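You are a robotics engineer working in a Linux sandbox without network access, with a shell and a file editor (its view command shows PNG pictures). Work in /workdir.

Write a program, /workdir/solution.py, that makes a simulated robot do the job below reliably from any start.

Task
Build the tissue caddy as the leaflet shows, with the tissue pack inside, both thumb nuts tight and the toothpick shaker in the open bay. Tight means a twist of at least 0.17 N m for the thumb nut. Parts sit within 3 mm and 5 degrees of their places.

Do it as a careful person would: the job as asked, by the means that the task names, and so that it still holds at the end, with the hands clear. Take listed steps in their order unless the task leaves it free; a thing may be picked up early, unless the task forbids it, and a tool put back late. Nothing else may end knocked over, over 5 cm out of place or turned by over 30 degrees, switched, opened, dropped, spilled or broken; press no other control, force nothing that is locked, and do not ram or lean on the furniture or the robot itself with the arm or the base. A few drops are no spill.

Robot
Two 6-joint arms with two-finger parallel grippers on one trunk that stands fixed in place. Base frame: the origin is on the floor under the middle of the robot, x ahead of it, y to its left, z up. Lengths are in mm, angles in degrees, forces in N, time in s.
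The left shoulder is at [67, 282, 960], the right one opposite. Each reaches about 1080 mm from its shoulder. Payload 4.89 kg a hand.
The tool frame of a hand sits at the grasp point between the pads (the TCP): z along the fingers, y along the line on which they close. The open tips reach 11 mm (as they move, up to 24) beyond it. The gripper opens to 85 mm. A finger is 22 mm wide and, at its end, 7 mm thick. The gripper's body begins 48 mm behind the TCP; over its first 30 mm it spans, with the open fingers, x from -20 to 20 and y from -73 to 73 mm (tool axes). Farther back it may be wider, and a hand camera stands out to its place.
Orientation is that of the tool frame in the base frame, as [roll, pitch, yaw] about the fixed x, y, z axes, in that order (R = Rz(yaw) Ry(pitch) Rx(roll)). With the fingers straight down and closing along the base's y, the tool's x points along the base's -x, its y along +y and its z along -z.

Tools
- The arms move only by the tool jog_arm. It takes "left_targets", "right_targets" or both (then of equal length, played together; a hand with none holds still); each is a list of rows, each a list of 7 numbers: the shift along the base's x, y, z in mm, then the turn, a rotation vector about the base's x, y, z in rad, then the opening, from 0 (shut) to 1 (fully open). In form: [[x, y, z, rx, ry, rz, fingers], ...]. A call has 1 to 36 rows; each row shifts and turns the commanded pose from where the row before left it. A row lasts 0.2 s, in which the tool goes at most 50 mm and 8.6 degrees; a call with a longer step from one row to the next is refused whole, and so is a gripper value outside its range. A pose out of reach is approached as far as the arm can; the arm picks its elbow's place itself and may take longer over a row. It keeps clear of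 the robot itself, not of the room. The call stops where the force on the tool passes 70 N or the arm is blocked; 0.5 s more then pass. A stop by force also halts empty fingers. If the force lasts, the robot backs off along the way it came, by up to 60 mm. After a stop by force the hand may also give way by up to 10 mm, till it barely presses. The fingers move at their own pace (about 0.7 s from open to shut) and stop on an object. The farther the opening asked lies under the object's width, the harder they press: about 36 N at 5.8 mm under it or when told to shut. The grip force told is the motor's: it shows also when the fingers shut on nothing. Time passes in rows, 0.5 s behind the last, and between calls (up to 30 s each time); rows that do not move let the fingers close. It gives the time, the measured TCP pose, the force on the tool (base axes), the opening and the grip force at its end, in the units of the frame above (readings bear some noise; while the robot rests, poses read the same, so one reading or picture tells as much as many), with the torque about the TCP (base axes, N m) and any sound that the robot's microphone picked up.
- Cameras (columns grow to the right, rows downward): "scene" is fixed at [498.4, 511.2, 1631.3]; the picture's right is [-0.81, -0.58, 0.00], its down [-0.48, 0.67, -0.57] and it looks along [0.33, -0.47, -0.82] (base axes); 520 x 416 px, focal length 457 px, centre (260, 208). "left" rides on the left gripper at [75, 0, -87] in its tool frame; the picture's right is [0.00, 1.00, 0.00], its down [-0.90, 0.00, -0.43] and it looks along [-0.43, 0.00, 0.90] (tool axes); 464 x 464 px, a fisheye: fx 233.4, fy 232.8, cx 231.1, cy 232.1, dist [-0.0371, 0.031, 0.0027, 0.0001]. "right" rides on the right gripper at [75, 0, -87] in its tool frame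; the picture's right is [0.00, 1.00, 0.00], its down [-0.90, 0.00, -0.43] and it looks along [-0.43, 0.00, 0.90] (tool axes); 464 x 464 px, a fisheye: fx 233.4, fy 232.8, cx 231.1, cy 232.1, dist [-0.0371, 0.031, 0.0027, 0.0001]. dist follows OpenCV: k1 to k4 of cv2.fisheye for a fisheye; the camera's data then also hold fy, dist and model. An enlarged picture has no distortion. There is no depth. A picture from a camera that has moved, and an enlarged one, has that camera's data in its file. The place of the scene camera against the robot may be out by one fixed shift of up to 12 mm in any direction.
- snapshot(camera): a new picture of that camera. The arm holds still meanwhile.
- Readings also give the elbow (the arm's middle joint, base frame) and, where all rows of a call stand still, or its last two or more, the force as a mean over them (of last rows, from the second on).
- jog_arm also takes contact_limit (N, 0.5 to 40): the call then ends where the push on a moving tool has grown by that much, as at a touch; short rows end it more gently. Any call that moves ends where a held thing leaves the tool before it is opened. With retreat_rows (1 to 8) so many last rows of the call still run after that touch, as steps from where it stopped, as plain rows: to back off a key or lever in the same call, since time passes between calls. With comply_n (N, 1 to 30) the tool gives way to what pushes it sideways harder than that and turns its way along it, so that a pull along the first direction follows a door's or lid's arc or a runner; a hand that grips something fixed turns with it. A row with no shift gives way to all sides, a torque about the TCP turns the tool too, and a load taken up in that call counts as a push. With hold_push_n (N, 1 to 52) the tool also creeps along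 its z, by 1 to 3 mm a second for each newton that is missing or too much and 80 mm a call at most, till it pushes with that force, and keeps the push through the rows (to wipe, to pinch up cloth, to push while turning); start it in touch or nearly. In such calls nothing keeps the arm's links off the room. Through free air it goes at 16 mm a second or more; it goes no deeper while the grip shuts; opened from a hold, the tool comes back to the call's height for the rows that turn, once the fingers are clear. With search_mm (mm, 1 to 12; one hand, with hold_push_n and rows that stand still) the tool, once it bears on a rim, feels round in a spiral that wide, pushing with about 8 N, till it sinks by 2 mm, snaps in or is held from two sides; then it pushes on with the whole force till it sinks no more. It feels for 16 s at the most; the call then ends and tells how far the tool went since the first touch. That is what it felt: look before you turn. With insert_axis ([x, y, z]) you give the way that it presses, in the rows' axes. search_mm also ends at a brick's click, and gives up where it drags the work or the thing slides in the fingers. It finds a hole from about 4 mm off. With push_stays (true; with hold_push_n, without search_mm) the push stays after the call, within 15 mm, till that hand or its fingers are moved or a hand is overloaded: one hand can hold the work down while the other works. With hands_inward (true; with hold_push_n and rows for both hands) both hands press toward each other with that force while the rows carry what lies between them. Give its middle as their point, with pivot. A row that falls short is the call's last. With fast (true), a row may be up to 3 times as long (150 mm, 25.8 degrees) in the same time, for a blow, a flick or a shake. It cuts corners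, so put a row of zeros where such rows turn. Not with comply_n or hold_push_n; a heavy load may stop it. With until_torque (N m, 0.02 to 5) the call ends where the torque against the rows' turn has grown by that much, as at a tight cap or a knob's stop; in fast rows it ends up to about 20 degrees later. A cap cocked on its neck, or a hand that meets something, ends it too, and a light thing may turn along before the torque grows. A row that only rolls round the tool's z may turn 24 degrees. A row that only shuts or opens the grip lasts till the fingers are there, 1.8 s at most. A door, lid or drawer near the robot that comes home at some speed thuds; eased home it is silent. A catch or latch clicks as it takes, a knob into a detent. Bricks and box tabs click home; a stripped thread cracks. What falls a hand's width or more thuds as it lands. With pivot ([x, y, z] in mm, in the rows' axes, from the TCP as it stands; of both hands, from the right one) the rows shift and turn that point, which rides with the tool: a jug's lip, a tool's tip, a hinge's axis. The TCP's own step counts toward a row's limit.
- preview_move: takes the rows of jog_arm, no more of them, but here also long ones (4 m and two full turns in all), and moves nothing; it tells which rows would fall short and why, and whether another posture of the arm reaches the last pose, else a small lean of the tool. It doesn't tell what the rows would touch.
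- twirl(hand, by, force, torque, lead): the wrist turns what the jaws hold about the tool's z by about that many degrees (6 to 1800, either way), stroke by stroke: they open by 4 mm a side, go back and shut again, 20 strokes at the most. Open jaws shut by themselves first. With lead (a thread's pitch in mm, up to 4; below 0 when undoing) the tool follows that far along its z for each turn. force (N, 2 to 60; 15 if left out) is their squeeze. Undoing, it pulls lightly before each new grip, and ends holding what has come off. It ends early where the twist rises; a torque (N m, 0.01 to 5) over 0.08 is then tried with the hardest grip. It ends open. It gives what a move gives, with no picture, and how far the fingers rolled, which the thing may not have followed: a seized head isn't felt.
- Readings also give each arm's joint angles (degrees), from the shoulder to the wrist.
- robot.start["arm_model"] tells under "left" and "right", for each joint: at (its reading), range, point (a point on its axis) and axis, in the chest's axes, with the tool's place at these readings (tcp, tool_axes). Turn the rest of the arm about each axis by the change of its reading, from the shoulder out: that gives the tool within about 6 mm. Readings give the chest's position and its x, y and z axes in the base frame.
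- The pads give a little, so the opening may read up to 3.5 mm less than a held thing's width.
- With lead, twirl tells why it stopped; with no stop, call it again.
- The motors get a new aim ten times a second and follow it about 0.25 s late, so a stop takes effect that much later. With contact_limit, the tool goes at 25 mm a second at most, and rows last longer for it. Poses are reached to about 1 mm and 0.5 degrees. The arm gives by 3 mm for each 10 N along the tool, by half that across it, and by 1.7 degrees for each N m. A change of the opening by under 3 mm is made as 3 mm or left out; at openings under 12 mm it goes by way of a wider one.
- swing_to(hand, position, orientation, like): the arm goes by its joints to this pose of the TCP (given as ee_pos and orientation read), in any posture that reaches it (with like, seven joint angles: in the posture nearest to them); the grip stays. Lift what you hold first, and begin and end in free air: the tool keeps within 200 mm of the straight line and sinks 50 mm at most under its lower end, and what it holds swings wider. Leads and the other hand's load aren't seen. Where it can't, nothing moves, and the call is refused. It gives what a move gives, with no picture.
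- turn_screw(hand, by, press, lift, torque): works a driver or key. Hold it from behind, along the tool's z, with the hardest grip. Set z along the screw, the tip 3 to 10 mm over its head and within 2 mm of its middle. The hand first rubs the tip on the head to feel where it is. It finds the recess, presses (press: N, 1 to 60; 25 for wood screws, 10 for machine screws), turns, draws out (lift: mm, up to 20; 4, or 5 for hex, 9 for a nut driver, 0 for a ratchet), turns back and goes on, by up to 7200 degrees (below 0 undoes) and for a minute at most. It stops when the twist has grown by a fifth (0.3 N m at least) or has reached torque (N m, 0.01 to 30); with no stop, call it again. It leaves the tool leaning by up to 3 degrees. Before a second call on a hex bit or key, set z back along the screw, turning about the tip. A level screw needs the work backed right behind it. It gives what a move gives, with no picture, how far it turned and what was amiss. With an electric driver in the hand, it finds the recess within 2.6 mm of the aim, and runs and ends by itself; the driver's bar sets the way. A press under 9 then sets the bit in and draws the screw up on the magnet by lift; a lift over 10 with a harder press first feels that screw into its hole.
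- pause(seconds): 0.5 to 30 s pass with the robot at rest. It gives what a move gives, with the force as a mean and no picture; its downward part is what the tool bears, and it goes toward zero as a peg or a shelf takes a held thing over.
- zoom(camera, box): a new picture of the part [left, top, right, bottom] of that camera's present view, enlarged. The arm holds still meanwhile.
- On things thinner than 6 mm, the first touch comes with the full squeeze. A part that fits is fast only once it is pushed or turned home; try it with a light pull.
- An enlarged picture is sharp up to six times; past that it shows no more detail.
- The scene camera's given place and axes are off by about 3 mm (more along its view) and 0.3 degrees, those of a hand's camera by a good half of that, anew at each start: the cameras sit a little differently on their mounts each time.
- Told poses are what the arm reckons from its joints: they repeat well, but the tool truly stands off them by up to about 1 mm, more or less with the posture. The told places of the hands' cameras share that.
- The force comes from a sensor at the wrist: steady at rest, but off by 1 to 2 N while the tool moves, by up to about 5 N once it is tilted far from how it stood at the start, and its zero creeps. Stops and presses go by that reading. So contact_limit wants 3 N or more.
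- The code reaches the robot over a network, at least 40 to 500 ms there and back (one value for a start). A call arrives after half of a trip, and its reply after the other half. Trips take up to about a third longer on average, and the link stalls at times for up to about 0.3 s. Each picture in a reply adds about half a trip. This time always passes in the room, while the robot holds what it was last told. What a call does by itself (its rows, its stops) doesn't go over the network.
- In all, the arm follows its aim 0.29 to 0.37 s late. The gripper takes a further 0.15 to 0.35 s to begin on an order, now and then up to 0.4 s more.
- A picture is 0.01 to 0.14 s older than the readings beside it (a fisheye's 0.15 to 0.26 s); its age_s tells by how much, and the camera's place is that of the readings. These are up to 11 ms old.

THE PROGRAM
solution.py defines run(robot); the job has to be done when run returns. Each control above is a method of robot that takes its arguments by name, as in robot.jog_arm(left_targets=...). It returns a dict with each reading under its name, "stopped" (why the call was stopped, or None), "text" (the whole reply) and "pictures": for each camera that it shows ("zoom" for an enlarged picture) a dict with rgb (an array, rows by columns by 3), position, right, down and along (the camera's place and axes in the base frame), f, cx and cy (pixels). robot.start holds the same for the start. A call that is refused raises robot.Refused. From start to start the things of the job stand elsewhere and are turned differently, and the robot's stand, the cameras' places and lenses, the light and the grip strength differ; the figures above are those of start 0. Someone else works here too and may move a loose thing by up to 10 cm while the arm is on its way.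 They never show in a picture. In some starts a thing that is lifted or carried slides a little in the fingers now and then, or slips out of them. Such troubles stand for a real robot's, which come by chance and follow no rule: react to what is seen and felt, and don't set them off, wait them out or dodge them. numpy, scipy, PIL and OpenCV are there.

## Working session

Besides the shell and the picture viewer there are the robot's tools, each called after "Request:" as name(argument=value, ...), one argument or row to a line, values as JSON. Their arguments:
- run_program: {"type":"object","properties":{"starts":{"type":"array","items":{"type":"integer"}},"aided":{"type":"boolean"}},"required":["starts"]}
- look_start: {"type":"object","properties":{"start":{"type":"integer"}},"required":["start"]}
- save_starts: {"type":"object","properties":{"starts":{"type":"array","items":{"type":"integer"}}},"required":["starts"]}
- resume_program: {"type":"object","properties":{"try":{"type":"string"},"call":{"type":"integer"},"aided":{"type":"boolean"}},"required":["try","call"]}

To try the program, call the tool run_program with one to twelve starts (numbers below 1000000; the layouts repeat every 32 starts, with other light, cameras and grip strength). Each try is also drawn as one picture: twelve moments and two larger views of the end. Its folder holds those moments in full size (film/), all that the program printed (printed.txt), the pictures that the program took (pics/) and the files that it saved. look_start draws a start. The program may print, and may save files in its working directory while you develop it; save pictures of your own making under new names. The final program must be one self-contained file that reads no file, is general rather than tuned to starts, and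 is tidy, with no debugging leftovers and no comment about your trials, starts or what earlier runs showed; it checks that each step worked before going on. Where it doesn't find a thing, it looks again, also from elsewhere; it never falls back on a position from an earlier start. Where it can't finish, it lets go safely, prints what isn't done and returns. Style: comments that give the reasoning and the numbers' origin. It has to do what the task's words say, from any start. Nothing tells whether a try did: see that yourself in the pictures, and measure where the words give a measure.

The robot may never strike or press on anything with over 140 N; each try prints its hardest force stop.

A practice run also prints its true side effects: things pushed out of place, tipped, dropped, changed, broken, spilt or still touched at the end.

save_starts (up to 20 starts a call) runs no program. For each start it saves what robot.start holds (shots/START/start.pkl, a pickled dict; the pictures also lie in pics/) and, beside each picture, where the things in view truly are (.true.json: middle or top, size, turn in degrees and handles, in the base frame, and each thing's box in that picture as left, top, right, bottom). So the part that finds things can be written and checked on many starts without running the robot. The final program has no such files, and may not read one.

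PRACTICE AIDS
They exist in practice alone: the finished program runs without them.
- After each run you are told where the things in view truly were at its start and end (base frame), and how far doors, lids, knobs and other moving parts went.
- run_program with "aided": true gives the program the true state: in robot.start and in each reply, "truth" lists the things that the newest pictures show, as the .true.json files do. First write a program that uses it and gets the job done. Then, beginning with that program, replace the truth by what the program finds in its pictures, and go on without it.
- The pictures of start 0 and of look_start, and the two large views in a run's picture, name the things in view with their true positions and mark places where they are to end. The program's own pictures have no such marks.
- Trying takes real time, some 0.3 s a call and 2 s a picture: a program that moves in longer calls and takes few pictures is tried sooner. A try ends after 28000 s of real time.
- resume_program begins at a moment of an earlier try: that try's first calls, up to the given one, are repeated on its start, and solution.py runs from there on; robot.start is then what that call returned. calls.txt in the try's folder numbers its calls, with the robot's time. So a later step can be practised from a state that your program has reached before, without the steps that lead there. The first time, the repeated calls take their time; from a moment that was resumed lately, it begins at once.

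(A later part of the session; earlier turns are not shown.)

```bash
cd /workdir && cat src/g_build.py src/z_run.py; cat dev/z_flat.py dev/z_pack.py; tail -5 tmp/sim_d1_0.txt tmp/sim_d1_1.txt; ps aux | grep sim.py
```

```text
# --------------------------------------------------------------------------------------------
# The leaflet's steps
# --------------------------------------------------------------------------------------------

# Where a part that misses its way in is tried next: one clearance along the tool's x and y.
NEAR_MISSES = ((1.3, 0), (0, 0.8), (0, -0.8), (-1.3, 0))
NUT_RUN = 5.0  # a nut that the thread has just taken stands this high over the lid


class Builder(Handler):
    """Puts the caddy together."""

    def pick(self, thing, seats, leans=LEANS):
        """Lifts a thing in a grasp that suits one of the seats, unless a hand holds it already."""
        def goals():
            return [[self.frame.pose @ shift(z=thing.short_of) @ seat] for seat in seats]

        def choose(ignored=None, start=None):
            return self.choose_grasp(thing, usual_grasps(thing, leans), goals(), thing.release, ignored, start)

        for attempt in range(4):
            if thing.carrier in self.arms:
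                return thing.carrier
            if thing in self.panels and thing.fallen:
                held = self.hand_over(thing, goals())
            else:
                self.stand_up(thing)
                held = self.grip(thing, choose)
            if held:
                arm, (goal,) = held
                thing.seat = min(seats, key=lambda seat: np.abs(self.frame.pose @ seat - goal)[:3, :3].sum())
                self.lift(arm)
                continue
            # The frame is too far off, something stands in the hand's way, or the thing needs a handier place.
            # A panel stands safest in its rack, so for a panel the frame is tried first.
            if thing.carrier is self.rack and not attempt or not any(
                    arm.reaches(shift(z=70) @ goal @ grasp.pose)
                    for arm in self.arms for (goal,) in goals() for grasp in usual_grasps(thing, leans)):
                self.bring_frame()
                continue
            for other in self.small_things(thing):
                if choice := choose(other):
                    _, grasp, (goal,) = choice
                    hands = [(gripper(thing.opening), pose @ grasp.pose) for pose in (thing.pose, goal)]
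                    self.set_aside(other, keep_clear=hands)
                    break
            else:
                self.set_aside(thing, suits=lambda pose: choose(start=pose))
        raise Trouble(f"no grasp of the {thing.name} suits its place")

    def watch(self, arm, thing):
        """A pose from which the other hand's camera sees a held thing and the frame from the side."""
        watcher, target, options = self.other(arm), thing.pose[:3, 3], []
        for azimuth in watcher.side * np.arange(47.5, 174, 12.5):  # on its own side, away from the other arm
            # From farther off it sees less sharply, but keeps clear of a hand that leans its way.
            for elevation, span in ((32, 320), (45, 320), (56, 320), (32, 400), (45, 400), (32, 480)):
                pose = view_pose(target - Z * 15, azimuth, elevation, span)
                if watcher.reaches(pose) and clearance(gripper(85), pose, [arm.solid()] + self.solids(), 50) > 40:
                    # The holder's camera looks along the thing, so this one should look across.
                    askew = abs(abs(wrap(2 * (azimuth - yaw_and_lean(arm.pose)[0]))) / 2 - 70)
                    cost = 100 * self.hidden_share(thing, pose, arm.solid()) + askew + elevation / 3 + span
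                    # A view that has led to a miss would lead to it again.
                    cost += 40 * sum(distance(pose, used) < 100 for used in thing.watched_from)
                    options.append((cost + distance(watcher.pose, pose) / 30, pose))
        if not options:
            raise Trouble(f"the {thing.name} can't be watched")
        thing.watched_from += (min(options, key=lambda option: option[0])[1],)
        return thing.watched_from[-1]

    def measure(self, arm, thing):
        """Fits a held thing and the frame under it to a picture from each hand.

        Seen together in one picture, their relative pose is free of the arms' own errors."""
        near = carry(self.frame.pose, self.frame.shape.skin)
        near = np.r_[thing.points(), near[np.linalg.norm(near[:, :2] - thing.middle[:2], axis=1) < 125]]
        side = self.view(self.other(arm), self.watch(arm, thing), near)
        pictures, others = [self.photograph(arm, near), side], self.solids(thing, self.frame)
        self.park(self.other(arm))
        pads, slid = arm.pose @ shift(z=14), [shift(z=-slide) @ thing.pose for slide in np.linspace(0, SLIDE, 4)]
        part = best_fit(thing.shape, slid, thing.play, pictures, self.solids(thing), (14, 6, 3), pads)
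        frame = Fit(self.frame.shape, self.frame.pose, (10, 10, 0.7, 0.1, 0.1, 5))
        apart = (1.5, 1.5, 1.5, 0.1, 0.1, 0.1)  # the two arms disagree by about this much
        fit_outlines([frame, part], pictures, others, (16, 8, 4, 2), shaky=[side], shake=apart)
        if frame.share < 0.5 or part.share < 0.4:
            raise Trouble(f"the {thing.name} can't be made out over the frame")
        self.frame.seen_at(frame.pose)
        thing.put_at(self.frame.pose @ inv(frame.pose) @ part.pose, arm)

    def over_seat(self, thing, height, offset=(0, 0)):
        """The hand's pose that holds a thing so high over its seat."""
        return self.frame.pose @ thing.seat @ shift(z=height) @ inv(thing.local) @ shift(*offset)

    def feel_in(self, arm, thing, height):
        """Lines a thing up at a height over its seat and lowers it; gives how far it stops short."""
        way, offset, lacks = height - thing.short_of, (0, 0), []
        for _ in range(len(NEAR_MISSES) + 1):
            arm.expect(arm.move(self.over_seat(thing, height, offset), speed=15, rest=2))
            arm.settle(self.over_seat(thing, height, offset), thing.limits, thing.local[:3, 3])
            # It meets the studs' tips after 8 mm and the posts' tops after 25. A touch there has to
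            # be gentle, or it would swing in the pads.
            lack = way - self.lower(arm, 32, pace=1.2)
            if way - lack > 30.5:
                lack -= self.lower(arm, lack + (0 if thing.short_of else 7))
            lacks.append(lack)
            if lack < 14 or 2 < abs(lack - lacks[0]) < 12:  # it is in, or has shifted in the pads
                break
            offset, thing.misses = NEAR_MISSES[thing.misses % len(NEAR_MISSES)], thing.misses + 1
        return lack

    def put_in(self, arm, thing):
        """Measures a held thing over its seat, lowers it and lets go once it is down."""
        height = STUD_TIP + 8 - thing.seat[2, 3]
        hover = self.over_seat(thing, height + SLIDE - 4)  # it clears the studs however far it has slid
        if thing is self.lid:  # right over the frame, it would hide the frame from the camera
            across = unit((thing.middle - arm.pose[:3, 3]) @ arm.pose[:3, 1] * hover[:3, 1])
            hover = shift(*(70 * across)) @ hover
        self.park(self.other(arm))
        self.travel(arm, arm.drawn_in(hover), rest=2)
        self.measure(arm, thing)
        if not arm.reaches(self.over_seat(thing, height), 1):
            self.put_away(arm, thing)
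            raise Trouble(f"the seat of the {thing.name} is out of reach")
        if abs(self.feel_in(arm, thing, height)) > 5:
            raise Trouble(f"the {thing.name} doesn't go home")
        # Had somebody moved the frame meanwhile, the thing would now stand beside its seat.
        before = self.frame.pose
        if thing is not self.lid and not (self.look_at(self.frame, arm, None, ON_LEVEL, (8, 4, 2))
                                          and distance(before, self.frame.pose) < 4):
            raise Trouble("the frame has moved")
        self.frame.put_at(before)
        self.release(arm, thing, thing.release, self.frame)
        thing.put_at(self.frame.pose @ thing.seat, self.frame)
        if thing.short_of:
            self.press_home(arm, thing)
        arm.expect(arm.move(arm.drawn_in(shift(z=70) @ arm.pose), rest=2))
        if not self.look_at(thing, arm, thing.top, ON_LEVEL, (8, 4, 2)):
            raise Trouble(f"the {thing.name} isn't seen in its place")

    def press_home(self, arm, panel):
        """Presses on a panel with the shut fingertips; where they come to rest tells its height."""
        arm.set_opening(0)
        above = over_table(gripper(0), arm.pose) - FLOOR - PANEL_HEIGHT
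        above -= self.lower(arm, above + 7, limit=6)
        arm.expect(arm.move(shift(z=20) @ arm.pose, speed=15))
        arm.set_opening(panel.opening)
        if abs(above) > 4:
            raise Trouble(f"the {panel.name} isn't down")

    def sits(self, thing, seats):
        """Whether a thing was last seen in one of its seats."""
        if thing.carrier in self.arms:
            return False
        for seat in seats:
            error = inv(self.frame.pose @ seat) @ thing.pose
            off = carry(error, thing.shape.middle) - thing.shape.middle
            turned = angle_between(error[:3, 2], Z) if thing.round else np.linalg.norm(steps_of(error)[3:])
            if np.linalg.norm(off[:2]) < thing.slack and abs(off[2]) < thing.slack and turned < 5:
                thing.put_at(self.frame.pose @ seat, self.frame)
                return True
        return False

    def fit(self, thing, seats):
        if not self.sits(thing, seats):
            self.put_in(self.pick(thing, seats), thing)
        if not self.sits(thing, seats):
            raise Trouble(f"the {thing.name} doesn't sit in its place")
        if thing is self.lid:  # from now on it is seen as a part of the frame
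            self.frame.shape, self.lid.local, self.lid.carrier = CLOSED_FRAME, None, None

    def start_nut(self, arm, nut):
        """Sets a nut on its stud and turns it till the thread has taken it."""
        # A right-hand thread wants a clockwise turn, so the wrist begins near its other end.
        hover = self.over_seat(nut, 28)
        yaw = yaw_and_lean(hover)[0] + arm.posture(hover)[1] + 140
        self.park(self.other(arm))
        self.travel(arm, hand_pose(hover[:3, 3], yaw), rest=2)
        seat = self.frame.pose @ nut.seat
        picture = self.photograph(arm, carry(seat, STUD.corners), 20)
        guesses = [shift(i, j) @ seat for i in (-4, 0, 4) for j in (-4, 0, 4)]
        stud = best_fit(STUD, guesses, (5, 5, 0.1, 0.01, 0.01, 0.01), [picture], [(NUT, nut.pose)], (14, 6, 2))
        if stud.share < 0.5 or stud.count < 12:
            raise Trouble("the stud can't be made out")
        self.frame.put_at(shift(*(stud.pose - seat)[:2, 3]) @ self.frame.pose)
        goal = hand_pose((stud.pose + arm.pose - nut.pose)[:3, 3] + Z * 20, yaw)
        arm.expect(arm.move(goal, rest=2))
        arm.settle(goal, nut.limits, nut.local[:3, 3])
        free, held = arm.force[2], nut.local
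        self.lower(arm, 17, limit=3, pace=2)
        # From here on it must not be lifted unless it proves loose: the caddy would come along.
        nut.put_at(self.frame.pose @ shift(z=NUT_RUN) @ nut.seat, self.frame)
        arm.expect(arm.jog([np.radians([0, 0, 0, 0, 0, -8])] * 34, hold_push_n=3))
        # On the thread, a short pull meets the weight of the caddy's corner, which is 4 N.
        arm.expect(arm.jog([np.r_[0, 0, 1.2, 0, 0, 0]] * 4 + [np.zeros(6)] * 4))
        if free - arm.force[2] < 1.8:
            nut.carrier, nut.local = arm, held
            raise Trouble("the thread doesn't take the thumb nut")
        arm.expect(arm.jog([np.r_[0, 0, -3.6, 0, 0, 0], np.zeros(6)]))
        self.release(arm, nut, nut.opening, self.frame)

    def tighten(self, nut):
        """Runs a nut down its thread, 1 mm a turn, and twists it well past the task's 0.17 N m."""
        seat = self.frame.pose @ nut.seat
        arm = min(self.arms, key=lambda arm: (arm.posture(hand_pose(nut.middle))[0] < 8, distance(arm.pose, seat)))
        self.park(self.other(arm))
        arm.opening, yaw = nut.opening, arm.posture(hand_pose(nut.middle))[2]
        self.travel(arm, hand_pose(nut.middle + Z * 45, yaw), rest=2)
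        left = np.clip(nut.pose[2, 3] - seat[2, 3], 0, NUT_RUN)
        if not (self.look_at(nut, arm, None, ON_LEVEL) and self.near_seat(nut)):
            raise Trouble("the thumb nut isn't seen on its stud")
        axis, twist = nut.pose[:2, 3], 0.23
        for calls in range(1, 8):
            # The pads cover the nut's whole rim, and stay 3 mm clear of the lid as it comes down.
            arm.set_opening(nut.release)
            arm.expect(arm.move(hand_pose((*axis, seat[2, 3] + max(left + 2.5, 3.5) + tip_reach(nut.width)), yaw),
                                speed=8, rest=1))
            reply = self.link.call("twirl", hand=arm.name, by=1500, lead=1.0, torque=twist)
            arm.opening, why, yaw = arm.width, reply["stopped"] or "", yaw_and_lean(arm.pose)[0]
            left = max(0, left - reply["fingers rolled"] / 360)
            nut.put_at(shift(z=left) @ seat, self.frame)
            slipped_at = re.search(r"about ([\d.]+) N m", why)
            if "torque asked for" in why or slipped_at and float(slipped_at[1]) >= min(twist, 0.21):
                return self.release(arm, nut, nut.release, self.frame)
            if "nothing" in why:
                raise Trouble("the thumb nut came off its stud")
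            # Three calls cover the thread's length. A weak grip slips on the tight nut, perhaps
            # unnoticed, so from then on the nut only has to stand just over the task's twist.
            if slipped_at or calls >= 3:
                twist = 0.18
        raise Trouble("the thumb nut doesn't get tight")

    def fit_nut(self, nut, stud):
        seats = any_way(shift(*stud, RIM + LID_THICKNESS))
        if nut.carrier in self.arms or not self.near_seat(nut):
            self.start_nut(self.pick(nut, seats, leans=(0,)), nut)
        self.tighten(nut)

    def get_clear(self, arm):
        """Lets go of all but a thing that is safely held, and raises the hand."""
        for thing in self.carried(arm):
            if thing is self.frame or not arm.holds():
                thing.put_at(thing.pose)
        if not self.carried(arm) and arm.opening < arm.width - 1:
            arm.set_opening(arm.width + 9)
        if arm.pose[2, 3] < TABLE + 190:
            arm.expect(arm.move(arm.drawn_in(shift(z=TABLE + 190 - arm.pose[2, 3]) @ arm.pose), speed=12))

    def empty_hand(self, arm):
        for thing in self.carried(arm):
            self.put_away(arm, thing)

    def recover(self, start_afresh):
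        """After a mishap: gets the hands clear, and looks for whatever may be out of place."""
        for arm in self.arms:
            self.get_clear(arm)
        for thing in self.things():
            if thing.local is not None and thing.carrier not in self.arms and thing in {self.frame, *self.doubted}:
                self.find_again(thing)
        for arm in self.arms:
            if start_afresh or any(thing.seat is None for thing in self.carried(arm)):
                self.empty_hand(arm)

    def persist(self, step, *arguments):
        """Does a step, and tries again after any mishap."""
        self.doubted.clear()
        for attempt in range(7):
            try:
                if attempt:
                    self.recover(start_afresh=attempt % 3 == 0)
                return step(*arguments)
            except (Trouble, ValueError, cv2.error) as trouble:  # the last two come from pictures of nothing
                reason = trouble
        raise Trouble(reason)

    def steps(self):
        """The job as (what it gets done, function, arguments), in the leaflet's order."""
        yield "finding the parts", self.survey
        yield "checking the cameras", self.calibrate
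        yield "finding the panels", self.read_rack
        yield "bringing the frame within reach", self.bring_frame
        yield "measuring the frame", self.calibrate  # again, in the postures that the work will take
        for kind in ("cross", "pack", "long", "short"):
            if kind == "pack":
                yield "the tissue pack", self.fit, self.pack, either_way(PACK_SEAT)
            for panel, seat in zip([p for p in self.panels if p.name.startswith(kind)], PANEL_SEATS.get(kind, ())):
                yield f"the {kind} panels", self.fit, panel, either_way(seat)
        yield "the lid", self.fit, self.lid, either_way(LID_SEAT)
        for nut, stud in zip(self.nuts, STUDS):
            yield "the thumb nuts", self.fit_nut, nut, stud
        yield "the shaker", self.fit, self.shaker, any_way(SHAKER_SEAT)

    def finish(self):
        """Leaves the hands empty and clear, whether the job is done or not."""
        for arm in self.arms:
            for step in (self.get_clear, self.empty_hand, self.park):
                try:
                    step(arm)
                except Trouble as trouble:
                    print(f"Not done: clearing the {arm.name} hand, because {trouble}.")


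def run(robot):
    """Does the steps in their order, and stops at the first that can't be done."""
    builder = Builder(robot)
    for name, step, *arguments in builder.steps():
        try:
            builder.persist(step, *arguments)
        except Exception as trouble:  # whatever it was, the hands still have to let go safely
            print(f"Not done: {name} and all that follows it in the leaflet, because {trouble}.")
            break
    builder.finish()
def run(robot):
    builder = Builder(robot)
    rng=np.random.default_rng(int(robot.start['left_ee_pos'][0]*10))
    done=set()
    for name, step, *arguments in builder.steps():
        if step==builder.fit_nut or step==builder.fit and arguments[0] not in builder.panels: continue
        if step==builder.fit:
            p=arguments[0]
            if p.name in done: continue
            done.add(p.name)
            try:
                arm=builder.pick(p,arguments[1])
                spots=builder.free_spots(p)
                spot=spots[rng.integers(min(len(spots),60))]
                yaw=yaw_and_lean(arm.pose)[0]
                builder.travel(arm,arm.drawn_in(hand_pose(spot+Z*110,yaw,heading(yaw)*20)))
                arm.set_opening(40); arm.link.call('pause',seconds=1); print('INJECTED drop',p.name,spot)
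                builder.recover(False)
            except Trouble as t: print('setup failed',t)
        try:
            builder.persist(step, *arguments)
        except Trouble as trouble:
            print(f"Not done: {name} and all that follows it in the leaflet, because {trouble}.")
    builder.finish()
def run(robot):
    builder = Builder(robot)
    rng=np.random.default_rng(int(robot.start['left_ee_pos'][0]*10))
    moved=False
    for name, step, *arguments in builder.steps():
        if 'cross' in name: continue
        if step==builder.fit and arguments[0] is builder.pack:
            p=builder.pack
            try:
                arm=builder.pick(p,arguments[1])
                spots=[s for s in builder.free_spots(p) if s[0]>builder.edge+110] or builder.free_spots(p)
                spots.sort(key=lambda s:s[1]); spot=spots[rng.integers(min(len(spots),10))]+[0,50,0]
                yaw=yaw_and_lean(arm.pose)[0]
                for s in rng.permutation([60,-60]):
                    g=arm.drawn_in(hand_pose(spot+Z*120,yaw,heading(yaw)*s))
                    if arm.reaches(g,2): break
                builder.travel(arm,g)
                arm.set_opening(85); arm.link.call('pause',seconds=1); print('INJECTED drop',p.name,spot)
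                builder.recover(False)
            except Trouble as t: print('setup failed',t)
        try:
            builder.persist(step, *arguments)
        except Trouble as trouble:
            print(f"Not done: {name} and all that follows it in the leaflet, because {trouble}.")
            break
        if name=='the tissue pack': break
    builder.finish()
```

```bash
cd /workdir && cat src/b_parts.py src/d_arm.py
```

```text
# --------------------------------------------------------------------------------------------
# The kit and the gripper, as measured in close pictures and by touch. Each shape has its origin
# in the middle of its underside and x along its length.
# --------------------------------------------------------------------------------------------

TABLE = 740.0
FLOOR, RIM, STUD_TIP = 16.0, 78.0, 95.0  # the frame's base, posts and studs end at these heights
POST_XS, POST_Y = (-105.0, 45.0, 105.0), 40.0
STUDS = ((-105.0, -40.0), (45.0, 40.0))
PANEL_HEIGHT, PANEL_LENGTHS = 61.5, {"cross": 71.0, "long": 141.0, "short": 51.0}
PANEL_SEATS = {"cross": [place(x, 0, FLOOR, 90) for x in POST_XS],
               "long": [place(-30, y, FLOOR) for y in (-POST_Y, POST_Y)],
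               "short": [place(75, y, FLOOR) for y in (-POST_Y, POST_Y)]}
PACK_SEAT, LID_SEAT, SHAKER_SEAT = shift(-30, 0, FLOOR), shift(-30, 0, RIM), shift(75, 0, FLOOR)
RACK_FLOOR, RACK_PITCH = 8.0, 32.0
LID_THICKNESS, LID_REST = 8.0, 12.0
PACK_HEIGHT, NUT_HEIGHT, SHAKER_HEIGHT = 50.0, 15.0, 86.0

FRAME = Shape(
    [block((-119, 119), (-54, 54), (2, FLOOR), "walnut", 1.5)]  # it stands on low feet
    + [block((x - 8, x + 8), (y - 8, y + 8), (FLOOR - 1, RIM), "walnut", 0.6)
       for x in POST_XS for y in (-POST_Y, POST_Y)]
    + [lathe([(3, RIM), (3, STUD_TIP - 2), (2.2, STUD_TIP)], None, at, 8) for at in STUDS])
PANELS = {kind: Shape([block((-length / 2, length / 2), (-2.5, 2.5), (0, PANEL_HEIGHT), "pine", 0.6)], 2.5)
          for kind, length in PANEL_LENGTHS.items()}
RACK_SLOTS = [shift(0, RACK_PITCH * k, RACK_FLOOR) for k in range(-3, 4)]
RACK = Shape([block((-45, 45), (-112, 112), (0, RACK_FLOOR), "rack"), block((-20, 20), (-112, 112), (0, 26), "rack")])
# Whichever panel stands in a slot, it takes up at least as much room as a short one does.
FULL_RACK = Shape(RACK.pieces + [Piece(carry(slot, PANELS["short"].corners), "rack") for slot in RACK_SLOTS])
LID = Shape([block((-83, 83), (14, 50), (0, LID_THICKNESS), "walnut"),
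             block((-83, 83), (-50, -14), (0, LID_THICKNESS), "walnut"),
             block((-83, -46), (-50, 50), (0, LID_THICKNESS), "walnut"),
             block((46, 83), (-50, 50), (0, LID_THICKNESS), "walnut")])
CLOSED_FRAME = Shape(FRAME.pieces + [Piece(carry(LID_SEAT, piece.corners), "walnut") for piece in LID.pieces])
PACK = Shape([block((-61, 61), (-28, 28), (0, PACK_HEIGHT), "blue", 4.0)])
# A nut is a disc on a boss. Its side mirrors its surroundings; only the top is sure to be plain brass.
DISC_PROFILE, BOSS_PROFILE = [(10.4, 3.9), (11.3, 4.8), (11.3, 13)], [(5.8, 0), (6.5, 0.7), (6.5, 4.5)]
TOP_PROFILE = [(11.5, 13), (11.5, 14), (10.3, NUT_HEIGHT)]
NUT = Shape([lathe(TOP_PROFILE, "brass", sides=40), lathe(DISC_PROFILE, sides=16), lathe(BOSS_PROFILE, sides=12)])
NUT_BODY = Shape([lathe(DISC_PROFILE[:2] + TOP_PROFILE[1:], "dull brass"),
                  lathe(BOSS_PROFILE, "dull brass", sides=16)])
# Between the pads the top's chamfer mirrors them, and the flat face is all that shows.
NUT_FACE = Shape([lathe([(10.3, 14.5), (10.3, NUT_HEIGHT)], "brass", sides=40), lathe([(9, 5), (9, 14)], sides=12)])
CAP_PROFILE = [(20, 68), (20, 83), (17, SHAKER_HEIGHT)]
SHAKER = Shape([lathe([(16, 0), (19, 3), (19, 68)], "green"), lathe(CAP_PROFILE)], 3.0)
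SHAKER_CAP = Shape([lathe(CAP_PROFILE, "white")], 3.0)  # all that shows of it in the dark bay
LID_STAND = Shape([block((side * 42, side * 65), (-29, 29), (0, LID_REST)) for side in (-1, 1)])
STUD = Shape([lathe([(3, 0), (3, 7), (2.2, 9)], "brass", sides=16)], 1.5)  # the part above the lid
# An A3 sheet that leans back by 26 degrees, from the middle of its foot, with the room behind it.
LEAFLET = Shape([Piece([(x, y, z) for y in (-215, 215) for x, z in ((-8, 0), (122, 270), (200, 0))])])

SLIDE = 22.0  # a thing gripped 25 mm deep can slide down the pads this far and still be held
CAMERA_ON_HAND = shift(75, 0, -87) @ turn(Y * -25.5) @ turn(Z * 90)  # right, down, along


def tip_reach(width):
    """How far the fingertips lie beyond the TCP: 11 mm open and 24 mm shut, on an arc between."""
    return 24.2 - 13.2 * (max(width - 8, 0) / 77) ** 2


def gripper(width, camera=True):
    """The hand in its tool frame, a little oversize."""
    return gripper_shape(round(width), camera)


@functools.cache
def gripper_shape(width, camera):
    tip, half = tip_reach(width), width / 2
    pieces = [block((-51, 51), (-51, 51), (-300, -75)), block((-22, 22), (-40, 40), (-75, -48))]
    for side in (-1, 1):  # a pad, and the links behind it
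        pieces.append(block((-11, 11), (side * half, side * (half + 7.5)), (tip - 38, tip)))
        pieces.append(Piece([(sx * x, side * y, z) for sx in (-1, 1) for x, y, z in (
            (9, half + 7, tip - 16), (9, half + 13, tip - 20), (14, half + 20, tip - 42),
            (20, half + 3, tip - 44), (14, half + 33, tip - 58), (14, 70, -78), (20, 5, -78))]))
    return Shape(pieces + [block((38, 100), (-24, 24), (-135, -78))] * camera)


# --------------------------------------------------------------------------------------------
# An arm with its gripper and camera
# --------------------------------------------------------------------------------------------

class Arm:
    """Moves one hand along straight lines, and knows what it can reach."""

    ROW_SHIFT, ROW_TURN, ROWS = 48.0, 8.4, 36  # just inside what jog_arm takes
    WRIST_RANGE = 168.0  # the last joint ends at 175 degrees

    def __init__(self, link, name):
        self.link, self.name = link, name
        self.side = 1 if name == "left" else -1
        self.opening, self.grasp = self.width, None
        self.mount, self.white = np.eye(4), None
        self.least_y = -np.inf  # of the forearm's end, once it is known where the wall is
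        # The arm's lengths, from its model: the shoulder, elbow and first wrist axes are parallel.
        model = link.state["arm_model"][name]
        points, across = np.array(model["point"]), np.array(model["axis"][1])
        flat = points - np.outer(points @ across, across)
        self.base = points[0] + link.state["chest position"]
        self.offset = (points[6] - points[0]) @ across
        self.span = np.linalg.norm(flat[3] - flat[1]) + np.linalg.norm(flat[4] - flat[3])
        self.wrist = np.linalg.norm(np.cross(flat[6] - flat[4], model["axis"][6]))
        self.hand = (np.array(model["tcp"]) - points[5]) @ np.array(model["tool_axes"])[:, 2]

    @property
    def pose(self):
        pose = shift(*self.link.state[self.name + "_ee_pos"])
        angles = self.link.state[self.name + "_orientation"]
        pose[:3, :3] = Rotation.from_euler("xyz", angles, degrees=True).as_matrix()
        return pose

    @property
    def width(self):
        return self.link.state[self.name + "_gripper_width"]

    @property
    def force(self):
        return np.array(self.link.state[self.name + "_contact_force"])

    def wrist_place(self, pose):
        """For a tool pose: the first wrist joint from the base, the wrist's link and the arm's bearing."""
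        centre = pose[:3, 3] - self.hand * pose[:3, 2] - self.base
        radius = max(math.hypot(*centre[:2]), abs(self.offset) + 1)
        bearing = math.degrees(math.atan2(centre[1], centre[0]) - math.asin(self.offset / radius))
        across = heading(bearing + 90)
        link = unit(np.cross(pose[:3, 2], across))
        return centre - self.wrist * link - self.offset * across, link, bearing

    def posture(self, pose):
        """For a tool pose: the reach to spare, the last joint's angle and the arm's bearing."""
        joint, link, bearing = self.wrist_place(pose)
        roll = math.degrees(math.atan2(link @ pose[:3, 1], -link @ pose[:3, 0]))
        return self.span - np.linalg.norm(joint), roll, bearing

    def reaches(self, pose, spare=8.0):
        reach, roll, _ = self.posture(pose)
        _, y, z = self.base + self.wrist_place(pose)[0]
        # The wrist's housing is 55 mm in radius, and has to pass over things 95 mm high.
        return reach >= spare and abs(roll) <= self.WRIST_RANGE and z > TABLE + 150 and y > self.least_y - 1

    def upright_reach(self, height):
        """How far from its base's axis the hand gets with the fingers straight down."""
        return 900 + self.posture(hand_pose((self.base[0] + 900, self.base[1], height)))[0]

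    def outward(self, point):
        return unit((np.asarray(point) - self.base) * [1, 1, 0])

    def drawn_in(self, pose, spare=8.0):
        """The pose, drawn toward the shoulder and away from the wall as far as it takes to be in reach."""
        for _ in range(8):
            lack = max(0, spare - self.posture(pose)[0])
            beyond = max(0, self.least_y - self.base[1] - self.wrist_place(pose)[0][1])
            if lack + beyond < 0.2:
                break
            pose = shift(*(beyond * Y - lack * self.outward(pose[:3, 3]))) @ pose
        return pose

    def between(self, start, end, speed, turn_speed, eased=True):
        """Poses for the rows of a straight move that turns the way the wrist allows."""
        ends = []
        for pose in (start, end):
            yaw, lean = yaw_and_lean(pose)
            _, roll, bearing = self.posture(pose)
            ends.append(np.r_[pose[:3, 3], bearing - roll + wrap(yaw - bearing + roll), lean])
        change = ends[1] - ends[0]
        count = max(1, math.ceil(np.linalg.norm(change[:3]) / speed),
                    math.ceil((abs(change[3]) + np.linalg.norm(change[4:])) / turn_speed))
        shares = np.arange(1, count + 1) / count
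        if eased and count > 2:  # half-length first and last rows keep a held thing from being jerked
            shares = np.r_[(np.arange(count) + 0.5) / count, 1]
        rows = [ends[0] + change * share for share in shares]
        return [self.drawn_in(hand_pose(row[:3], row[3], row[4:]), 2.0) for row in rows]

    def move(self, *goals, speed=42.0, rest=0, **options):
        """Goes through the goals in straight lines, at speed mm a row; gives why it stopped."""
        poses = [self.pose]
        for k, goal in enumerate(goals):
            poses += poses[-1:] * (k > 0)  # the arm lags, and would cut the corner without a halt
            poses += self.between(poses[-1], goal, speed, self.ROW_TURN * 0.95)
        return self.follow(poses, rest, **options)

    def glide(self, goals, speed=10.0):
        """Goes slowly through goals that lie along one smooth way."""
        poses = [self.pose]
        for goal in goals:
            poses += self.between(poses[-1], goal, speed, speed / 3, eased=False)
        return self.follow(poses, 1)

    def follow(self, poses, rest, **options):
        rows = []
        for before, after in zip(poses, poses[1:]):
            step = np.r_[after[:3, 3] - before[:3, 3], steps_of(after @ inv(before))[3:]]
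            parts = math.ceil(max(np.linalg.norm(step[:3]) / self.ROW_SHIFT,
                                  np.linalg.norm(step[3:]) / self.ROW_TURN, 1))
            rows += [np.r_[step[:3], np.radians(step[3:])] / parts] * parts
        return self.jog(rows + [np.zeros(6)] * rest, **options)

    def jog(self, rows, **options):
        rows = [[*map(float, row), min(1.0, max(0.0, self.opening / 85))] for row in rows]
        for first in range(0, len(rows), self.ROWS):
            reply = self.link.call("jog_arm", **{self.name + "_targets": rows[first:first + self.ROWS]}, **options)
            if reply["stopped"]:
                return reply["stopped"]
        return None

    def settle(self, goal, limits, tip):
        """Brings a point of the tool to where the goal has it, closer than a plain move does.

        The arm takes no step under 1 mm or 0.5 degrees along any of the tool's axes, so a small
        error can't be corrected directly. A short trip out and back leaves a new small error on
        that axis alone, and such trips are made till all six are within their limits."""
        trips = np.zeros(6)
        for _ in range(16):
            error = steps_of(shift(*-tip) @ inv(goal) @ self.pose @ shift(*tip))
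            wrong = np.abs(error) > limits
            if not wrong.any():
                return
            trips += wrong
            out = wrong * np.array([4.0, 4.0, -4.0, 2.5, 2.5, 2.5])
            back = -out - wrong * error / np.maximum(trips, 1) ** 0.7  # averages the scatter out
            axes = self.pose[:3, :3]
            rows = [np.r_[axes @ step[:3], axes @ np.radians(step[3:])] for step in (out, 0 * out, back)]
            self.expect(self.jog(rows + [np.zeros(6)]))

    def expect(self, stopped):
        if stopped:
            raise Trouble(f"the {self.name} arm was stopped: {stopped}")

    def holds(self):
        # The pads give, so the opening may read up to 3.5 mm under the thing's width. The pack bulges.
        return max(self.grasp.width - 4.5, 1.5) < self.width < 1.05 * self.grasp.width + 2

    def solid(self):
        return gripper(self.width), self.pose

    def set_opening(self, opening):
        self.opening = opening
        self.jog([np.zeros(6)] * 2)
        return self.width

    def photograph(self, points, others=(), margin=8):
        """An enlarged picture from the hand's camera that takes in the points."""
        local = carry(inv(self.pose @ CAMERA_ON_HAND), points)
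        lens = self.link.state["lenses"][self.name]
        angles = np.arctan2(np.linalg.norm(local[:, :2], axis=1), local[:, 2])
        pixels = unit(local[:, :2]) * angles[:, None] * lens["f"] + [lens["cx"], lens["cy"]]
        # Beyond 0.8 rad from the axis an undistorted picture is stretched too much to be of use.
        low, high = (np.clip(edge, 45, 419) for edge in (pixels.min(0) - margin, pixels.max(0) + margin))
        half = max(55.0, *(high - low) / 2)  # finer pixels would only show the shapes' own errors
        middle = np.clip((low + high) / 2, 45 + half, 419 - half)
        box = [int(round(value)) for value in (*(middle - half), *(middle + half))]
        data = self.link.call("zoom", camera=self.name, box=box)["pictures"]["zoom"]
        hand = (gripper(self.width, camera=False), self.pose)
        if self.white is None:
            self.white = table_white(data)
        return Picture(data, self.white, self.mount, [hand, *others])


def view_pose(target, azimuth, elevation, span):
    """The tool pose that puts the camera span mm from a target, on the given side and steepness.

    The target lies 15 degrees off the tool's z, where the fingers don't hide it."""
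    eye = target + span * (math.cos(math.radians(elevation)) * heading(azimuth)
                           + math.sin(math.radians(elevation)) * Z)
    pose = hand_pose((0, 0, 0), azimuth + 180, heading(azimuth + 90) * (75 - elevation))
    return shift(*(eye - carry(pose, CAMERA_ON_HAND[:3, 3]))) @ pose


class Link:
    """The robot, with its latest readings."""

    def __init__(self, robot):
        self.robot, self.state = robot, dict(robot.start)
        self.state["lenses"] = robot.start["pictures"]

    def call(self, name, **arguments):
        try:
            reply = getattr(self.robot, name)(**arguments)
        except self.robot.Refused as refusal:
            raise Trouble(f"{name} was refused: {refusal}") from refusal
        self.state.update(reply)
        return reply
```

```bash
cd /workdir && cat src/e_bench.py
```

```text
# --------------------------------------------------------------------------------------------
# The things on the table, and keeping track of them
# --------------------------------------------------------------------------------------------

ONE_WAY, HALF_TURN, FULL_TURN = range(1), range(0, 180, 6), range(0, 360, 6)


def over_table(shape, pose):
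    return pose[2, 3] + shape.span(pose[2, :3])[0] - TABLE


def on_table(pose):
    return place(*pose[:2, 3], TABLE, yaw_of(pose))


def laid(shape, pose, up, spot):
    """The pose, turned till the shape's direction up is upright and moved to a spot on the table."""
    pose = aligning(pose[:3, :3] @ up, Z) @ pose
    return shift(*(spot[:2] - carry(pose, shape.middle)[:2]), -over_table(shape, pose)) @ pose


@dataclasses.dataclass(eq=False)
class Thing:
    """A thing, how it is handled, and where it is: free, or on a carrier (a hand or a thing)."""

    name: str
    shape: Shape
    yaws: range = ONE_WAY  # the turns that a search tries; just one for a round thing
    levels: tuple = (0,)  # how high over the table its underside may rest
    falls: tuple = ()  # the turn vectors that lay it down, in the ways that it can lie
    grips: list = ()  # where the fingertips may end, each with the hand's yaw
    width: float = 0.0  # between the pads
    opening: float = 0.0  # of the jaws that come for it
    release: float = 0.0  # the opening that lets it go in the caddy, where room is short
    play: tuple = (10, 1, 10, 0.02, 10, 0.02)  # in the pads it can slide and swing, but only in their plane
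    limits: tuple = (1, 1, 2, 1, 1, 1)  # how exactly it is lined up: a third of its clearance or so
    short_of: float = 0.0  # how far above its seat it is let go
    slack: float = 3.0  # how far from its seat it may seem to be: more if its outline is vague
    top: Shape = None  # what shows of it in its seat, where that isn't its shape
    body: Shape = None  # what shows of it when it may have fallen, likewise
    carrier: object = None
    local: np.ndarray = None  # its pose on the carrier; None till it is found
    origin: np.ndarray = None  # where it was last picked up
    seat: np.ndarray = None  # where on the frame it is bound for
    watched_from: tuple = ()  # the hand poses from which it was measured over that seat
    misses: int = 0  # how often it has been tried beside that measure

    @property
    def pose(self):
        return self.local if self.carrier is None else self.carrier.pose @ self.local

    @property
    def middle(self):
        return carry(self.pose, self.shape.middle)

    @property
    def round(self):
        return self.yaws == ONE_WAY

    @property
    def up(self):
        """Which of its own directions points up, in the rest that is nearest to its pose."""
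        up = self.pose[2, :3]
        if self.round and abs(up[2]) < 0.9:
            return up
        axis = np.abs(up).argmax()
        return np.eye(3)[axis] * np.sign(up[axis])

    @property
    def fallen(self):
        return self.up[2] < 1

    def points(self):
        return carry(self.pose, self.shape.corners)

    def rests(self, level, fallen=True):
        """Its poses at rest over x = y = 0, each with the turns about the vertical to try."""
        ways = [(np.zeros(3), self.yaws)]
        ways += [(fall, ONE_WAY if self.round and 180 in fall else FULL_TURN) for fall in self.falls if fallen]
        return [(shift(z=level) @ laid(self.shape, turn(fall), turn(fall)[2, :3], np.zeros(2)), yaws)
                for fall, yaws in ways]

    def lookalikes(self):
        """The poses at rest that distant pictures can't tell from its present one."""
        shape, poses = self.body or self.shape, []
        height = over_table(shape, self.pose)
        if not self.round:  # the pack's section is nearly square
            rolled = [self.pose @ shift(*shape.middle) @ turn(X * roll) @ shift(*-shape.middle)
                      for roll in range(0, 360, 90)]
            return [shift(z=height - over_table(shape, pose)) @ pose for pose in rolled]
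        coloured = (shape.edges[:, 0].min(0) + shape.edges[:, 0].max(0)) / 2  # this much has been found
        for rest, yaws in self.rests(min(self.levels, key=lambda level: abs(level - height))):
            for yaw in range(0, 360, 360 if yaws == ONE_WAY else 45):
                pose = turn(Z * (math.degrees(math.atan2(*self.pose[1::-1, 2])) + yaw)) @ rest
                poses.append(shift(*(carry(self.pose, coloured) - carry(pose, coloured))[:2]) @ pose)
        return poses

    def put_at(self, pose, carrier=None):
        self.carrier, self.local = carrier, pose if carrier is None else inv(carrier.pose) @ pose

    def seen_at(self, pose):
        """Takes over a fitted pose, less the small errors in height and tilt of a thing at rest."""
        self.put_at(pose, self.carrier)
        if self.carrier is None and angle_between(pose[2, :3], self.up) < 2:
            for level in self.levels:
                if abs(over_table(self.shape, pose) - level) < 3:
                    self.local = shift(z=level) @ laid(self.shape, pose, self.up, self.middle)


def both_ways(point):
    """A grip with the camera on either side."""
    return [(point, 0), (point, 180)]


def all_ways(height):
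    return [((0, 0, height), yaw) for yaw in range(0, 360, 15)]


def new_panel(kind):
    """A panel that is gripped by its faces, at the middle of its top edge."""
    # Neighbours in the rack stand 27 mm apart, which leaves room for jaws opened to 19 mm. Beside
    # the pack there is no room for a finger to open, so a long panel is let go with the tips 5 mm
    # above the pack and slides the last 14 mm alone. The grooves leave 0.7 mm across and 1.3 mm along.
    depth, short_of = (20, 14) if kind == "long" else (25, 0)
    yaw_limit = min(0.28, math.degrees(0.36 / PANEL_LENGTHS[kind]))
    return Thing(f"{kind} panel", PANELS[kind], HALF_TURN, falls=(X * 90,),
                 grips=both_ways((0, 0, PANEL_HEIGHT - depth)), width=5, opening=19, release=14,
                 play=(10, 0.3, 10, 0.02, 10, 0.1), limits=(0.3, 0.18, 1, 0.22, 0.3, yaw_limit), short_of=short_of)


class Bench:
    """The two arms and what they know of the table."""

    def __init__(self, robot):
        self.link = Link(robot)
        self.arms = [Arm(self.link, "left"), Arm(self.link, "right")]
        posts = [((x, y, RIM - 26), yaw) for x in POST_XS for y in (-POST_Y, POST_Y) for yaw in range(0, 360, 90)]
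        self.frame = Thing("frame", FRAME, FULL_TURN, (2,), grips=posts, width=16, opening=36)
        self.rack = Thing("rack", FULL_RACK, range(-90, 90, 6))
        # The lid is wider than the jaws open: one finger goes into its slot. Only on its stand is
        # there room for the fingertips to reach past it.
        strips = [grip for y in (32, -32) for z in (-8, 1.6) for grip in both_ways((0, y, z))]
        self.lid = Thing("lid", LID, HALF_TURN, (LID_REST, 0), grips=strips, width=36, opening=52, release=46,
                         play=(10, 1, 4, 1, 6, 0.3), limits=(0.4, 0.4, 1, 0.4, 0.4, 0.25), slack=5)
        self.pack = Thing("tissue pack", PACK, HALF_TURN, falls=(X * 90, Y * 90), grips=both_ways((0, 0, 22)),
                          width=56, opening=74, release=66, limits=(0.6, 0.6, 1, 0.6, 0.6, 1), slack=6)
        self.shaker = Thing("shaker", SHAKER, falls=(Y * 89,), grips=all_ways(56) + all_ways(70), width=40,
                            opening=56, release=47, limits=(0.5, 0.5, 1, 0.4, 0.4, 5), slack=6, top=SHAKER_CAP)
        # A nut may land on the table, the frame's base, the pack or the lid.
        self.nuts = [Thing("thumb nut", NUT, levels=(0, FLOOR, FLOOR + PACK_HEIGHT, RIM + LID_THICKNESS),
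                           falls=(Y * 44, Y * 84, Y * 180), grips=all_ways(2), width=23, opening=38, release=33,
                           limits=(0.3, 0.3, 1, 0.4, 0.4, 5), body=NUT_BODY) for _ in STUDS]
        self.leaflet, self.stand = Thing("leaflet", LEAFLET), Thing("lid's stand", LID_STAND)
        self.panels = []
        self.edge, self.ends = None, None  # the x of the table's front, and the y of its right and left ends
        self.doubted = set()  # the things to look for after a mishap

    def things(self):
        return [self.frame, self.rack, self.lid, self.pack, self.shaker, *self.nuts,
                *self.panels, self.leaflet, self.stand]

    def solids(self, *skipped):
        return [(thing.shape, thing.pose) for thing in self.things()
                if thing.local is not None and thing not in skipped]

    def carried(self, carrier):
        return [thing for thing in self.things() if thing.carrier is carrier]

    def other(self, arm):
        return self.arms[arm is self.arms[0]]

    def nearer_arm(self, point):
        return max(self.arms, key=lambda arm: arm.side * point[1])

    def viewer(self, point):
        """The empty hand that is best placed to look at a point, with the other out of its way."""
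        arm = self.nearer_arm(point)
        arm = self.other(arm) if self.carried(arm) else arm
        self.park(self.other(arm))
        return arm

    def photograph(self, arm, points, margin=8):
        return arm.photograph(points, [self.other(arm).solid()], margin)

    def travel(self, arm, goal, rest=1):
        """Goes to a pose by way of a height at which hand and load clear every thing."""
        start, loads = arm.pose, self.carried(arm)
        below = np.concatenate([gripper(arm.width).corners] + [
            carry(shift(z=SLIDE) @ load.local, load.shape.corners) for load in loads])
        hang = max(-(below @ pose[2, :3]).min() for pose in (start, goal))
        tops = [carry(pose, shape.corners)[:, 2].max() for shape, pose in self.solids(self.leaflet, *loads)
                if over_table(shape, pose) < 60]
        height = max([TABLE + FLOOR + SHAKER_HEIGHT] + tops) + (5 if loads else 12) + hang
        vias = [shift(z=height - pose[2, 3]) @ pose for pose in (start, goal) if pose[2, 3] < height - 1]
        # A thing that can roll would go a long way if it fell at speed.
        arm.expect(arm.move(*vias, goal, speed=24 if any(load.round for load in loads) else 42, rest=rest))

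    def park(self, arm):
        """Out of the other arm's way: short of the table, unless there is a load that could drop."""
        goal = hand_pose((self.edge + 110, arm.side * 420, 980) if self.carried(arm) else (520, arm.side * 400, 1000))
        if distance(arm.pose, goal) > 5:
            self.travel(arm, goal, rest=0)

    def view(self, arm, pose, points):
        """A picture of some points from an empty hand, taken as near to a pose as it gets."""
        if arm.pose[2, 3] > TABLE + 170:  # lower down, opening fingers could touch something
            arm.opening = 85
        self.travel(arm, arm.drawn_in(pose), rest=2)
        return self.photograph(arm, points)

    def overview(self, attempt):
        """A picture of each half of the table; later attempts look from other places."""
        x, y, lean = ((755, 210, 7), (690, 110, 18), (800, 330, 5), (800, 110, 0))[attempt]
        return [self.view(self.viewer((x, side * y)), hand_pose((x, side * y, 1110), 0, -Y * lean),
                          [(i, side * j, TABLE) for i in (570, 1060) for j in (-90, 510)]) for side in (1, -1)]

    def look_around(self, point, reach):
        """Pictures from two sides of all that lies within some reach of a point on the table."""
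        arm, point = self.viewer(point), np.r_[point[:2], TABLE + 30]
        corners = [point + (i, j, 0) for i in (-reach, reach) for j in (-reach, reach)]
        bearing = arm.posture(hand_pose(point))[2]
        return [self.view(arm, view_pose(point, bearing + 180 + side, 62, 200 + reach / 2), corners)
                for side in (-55, 55)]

    def search(self, thing, pictures, fallen=True):
        """Looks for a thing at rest, away from where the others are known to be."""
        contents, shape = self.carried(thing), fallen and thing.body or thing.shape
        others = self.solids(thing, self.stand, *contents)
        if contents:
            shape = Shape(shape.pieces + [Piece(carry(part.local, piece.corners)) for part in contents
                                          for piece in part.shape.pieces])
        rests = [rest for level in thing.levels[:None if fallen else 1] for rest in thing.rests(level, fallen)]
        for fit in locate(shape, rests, pictures, others, ((self.edge + 4, 1120), self.ends + [6, -6])):
            gap = clearance(thing.shape, fit.pose, others)
            if gap > -6 and (gap < 3 or over_table(thing.shape, fit.pose) < thing.levels[0] + 4):  # it can't float
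                thing.carrier = None
                thing.seen_at(fit.pose)
                return True
        return False

    def survey(self):
        """Finds the table's edges and every thing on it."""
        for attempt in range(4):
            pictures = self.overview(attempt)
            if not attempt:
                self.edge, self.ends = table_edges(pictures)
                # A wall stands 110 mm beyond the right end, and the forearm is 60 mm in radius.
                self.arms[1].least_y = self.ends[0] - 20
            for thing in (self.frame, self.lid, self.rack, self.leaflet, self.pack, self.shaker, *self.nuts):
                if thing is self.leaflet:  # its drawings of the small parts must not be taken for them
                    thing.put_at(find_leaflet(pictures, self.solids(thing)))
                elif thing.local is None:
                    self.search(thing, pictures, fallen=False)
            if self.lid.local is not None:
                self.stand.put_at(self.lid.pose @ shift(z=-LID_REST))
            missing = [thing.name for thing in self.things() if thing.local is None and thing is not self.leaflet]
            if not missing:
                return
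        raise Trouble("not found: " + ", ".join(missing))

    def read_rack(self):
        """Finds which panel stands in which slot."""
        arm = self.viewer(self.rack.middle)
        azimuth = 180 + (yaw_of(self.rack.pose) + 90) % 180 - 90
        pictures = [self.view(arm, view_pose(carry(self.rack.pose, (0, y, 40)), azimuth, 72, 270),
                              carry(self.rack.pose, FULL_RACK.corners * [1.7, 1, 1])) for y in (-55, 55)]
        kinds, slots, fit = sort_panels(self.rack.pose, pictures)
        if fit.share < 0.7:  # a panel of the wrong kind leaves its ends without edges
            self.doubted.add(self.rack)
            raise Trouble("the panels in the rack can't be made out")
        self.rack.put_at(on_table(fit.pose))  # two views from above tell heights poorly
        self.rack.shape, self.panels = RACK, [new_panel(kind) for kind in kinds]
        for panel, slot in zip(self.panels, slots):
            panel.put_at(self.rack.pose @ slot, self.rack)

    def calibrate(self):
        """Finds each camera's true seat on its hand from four views of the frame."""
        for arm in self.arms[::-1]:
            self.park(self.other(arm))
            middle = carry(self.frame.pose, (0, 0, 30))
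            bearing = arm.posture(hand_pose(middle))[2]
            pictures = [self.view(arm, view_pose(middle, bearing + 180 + side, 70, span), self.frame.points())
                        for side, span in ((-90, 210), (0, 210), (0, 380), (90, 210))]
            # From afar the frame looks much the same from either end; here its middle posts tell.
            guess = best_fit(FRAME, either_way(self.frame.pose), ON_TABLE, pictures, self.solids(self.frame), (14, 5))
            fit = Fit(FRAME, on_table(guess.pose), (30, 30, 0.3, 0.1, 0.1, 30))
            error = (2, 2, 3, 0.2, 0.2, 0.2)  # the told seat is out by about this much
            mount = fit_outlines([fit], pictures, self.solids(self.frame), shaky=pictures, shake=error)
            if fit.share < 0.7:
                raise Trouble("the frame can't be measured")
            arm.mount = arm.mount @ mount
            self.frame.seen_at(fit.pose)

    def look_at(self, thing, arm, shape=None, loose=ON_TABLE, widths=(24, 12, 5, 2)):
        """Fits a resting thing to one close picture; gives False if it isn't where it was."""
        picture = self.photograph(arm, thing.points(), margin=14)
        shape = shape or (thing.fallen and thing.body) or thing.shape
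        fit = best_fit(shape, [thing.pose], loose, [picture], self.solids(thing), widths)
        if fit.share < 0.45 or fit.count < 10:
            return False
        if thing.round and abs(thing.up[2]) == 1:  # it has no turn of its own
            fit.pose[:3, :3] = thing.pose[:3, :3]
        thing.seen_at(fit.pose)
        return True

    def recognise(self, thing, pictures):
        """Tries where a thing was last, where it was taken from and where it was bound for."""
        guesses = [(thing.body or thing.shape, pose) for pose in (thing.pose, thing.origin) if pose is not None]
        if thing.seat is not None:
            guesses.append((thing.top or thing.shape, self.frame.pose @ thing.seat))
        fits, may_tilt = [], thing not in (self.frame, self.rack)
        # A free pose always fits a little better, so a thing counts as level unless that is plainly wrong.
        for loose, trust in [(ON_TABLE, 1.0)] + [(ANY_WAY, 0.6)] * may_tilt:
            for shape, guess in guesses:
                fit = best_fit(shape, [guess], loose, pictures, self.solids(thing), (14, 7, 3, 2))
                if fit.share > 0.5 and fit.count >= 20:
                    fits.append((fit.count * fit.share * trust, fit))
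        if not fits:
            return False
        fit = max(fits, key=lambda pair: pair[0])[1]
        if distance(fit.pose, thing.pose) > 8:
            thing.carrier = None
        thing.seen_at(fit.pose)
        if may_tilt and clearance(thing.shape, thing.pose, self.solids(thing)) > 4:  # nothing props it up
            rest = laid(thing.shape, thing.pose, thing.up, thing.middle)
            fit = best_fit(fit.shape, [rest], ON_TABLE, pictures, self.solids(thing), (14, 7, 3, 2))
            thing.seen_at(fit.pose)
        return fit.share > 0.5

    def hidden_share(self, thing, pose, *more):
        """How much of a thing can't be made out from the camera of a hand at this pose."""
        eye, points = carry(pose, CAMERA_ON_HAND[:3, 3]), carry(thing.pose, thing.shape.skin)
        return obscured(eye, points, self.solids(thing) + list(more), thing.shape.colour).mean()

    def close_views(self, thing):
        """Three close pictures of a thing, from sides as far apart as reach and sight allow."""
        arm, options, pictures = self.viewer(thing.middle), [], []
        for azimuth in range(0, 360, 30):
            for elevation in (55, 75):
                pose = arm.drawn_in(view_pose(thing.middle, azimuth, elevation, 290))
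                if arm.reaches(pose, 2) and clearance(gripper(85), pose, self.solids()) > 20:
                    cost = 2 * self.hidden_share(thing, pose) + elevation / 100
                    options.append((cost, unit(carry(pose, CAMERA_ON_HAND[:3, 3]) - thing.middle), pose))
        for _ in range(3 if options else 0):
            _, side, pose = min(options, key=lambda option: option[0])
            options = [(cost + 3 * max(0, side @ other - 0.5), other, at) for cost, other, at in options]
            pictures.append(self.view(arm, pose, thing.points()))
        return pictures

    def examine(self, thing):
        """Tells from close pictures how a round thing or the pack has come to rest."""
        shape, pictures = thing.body or thing.shape, self.close_views(thing)
        fits = [best_fit(shape, [guess], ON_TABLE, pictures, self.solids(thing), (20, 10, 5, 3))
                for guess in thing.lookalikes()]
        fits = [fit for fit in fits if fit.share > 0.35 and right_way_round(shape, fit.pose, pictures)]
        if fits:
            thing.seen_at(max(fits, key=lambda fit: fit.count * fit.share).pose)
        return bool(fits)

    def find_again(self, thing):
        """Looks for a thing that may have been moved or have fallen: nearby, then everywhere."""
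        reach = 110 + thing.shape.size / 2  # somebody may move a thing by up to 100 mm
        plain = not (thing.round or thing is self.pack)
        for attempt in range(5):
            pictures = self.overview(attempt - 1) if attempt else self.look_around(thing.middle, reach)
            for find in (self.search,) if attempt else (self.recognise, self.search):
                if find(thing, pictures) and (plain or self.near_seat(thing) or self.examine(thing)):
                    return
        raise Trouble(f"the {thing.name} is lost")

    def near_seat(self, thing):
        """Within 10 mm, a nut is on its stud and the shaker or pack in its bay: there is no room beside them."""
        return thing.seat is not None and distance(thing.pose, self.frame.pose @ thing.seat) < 10
```

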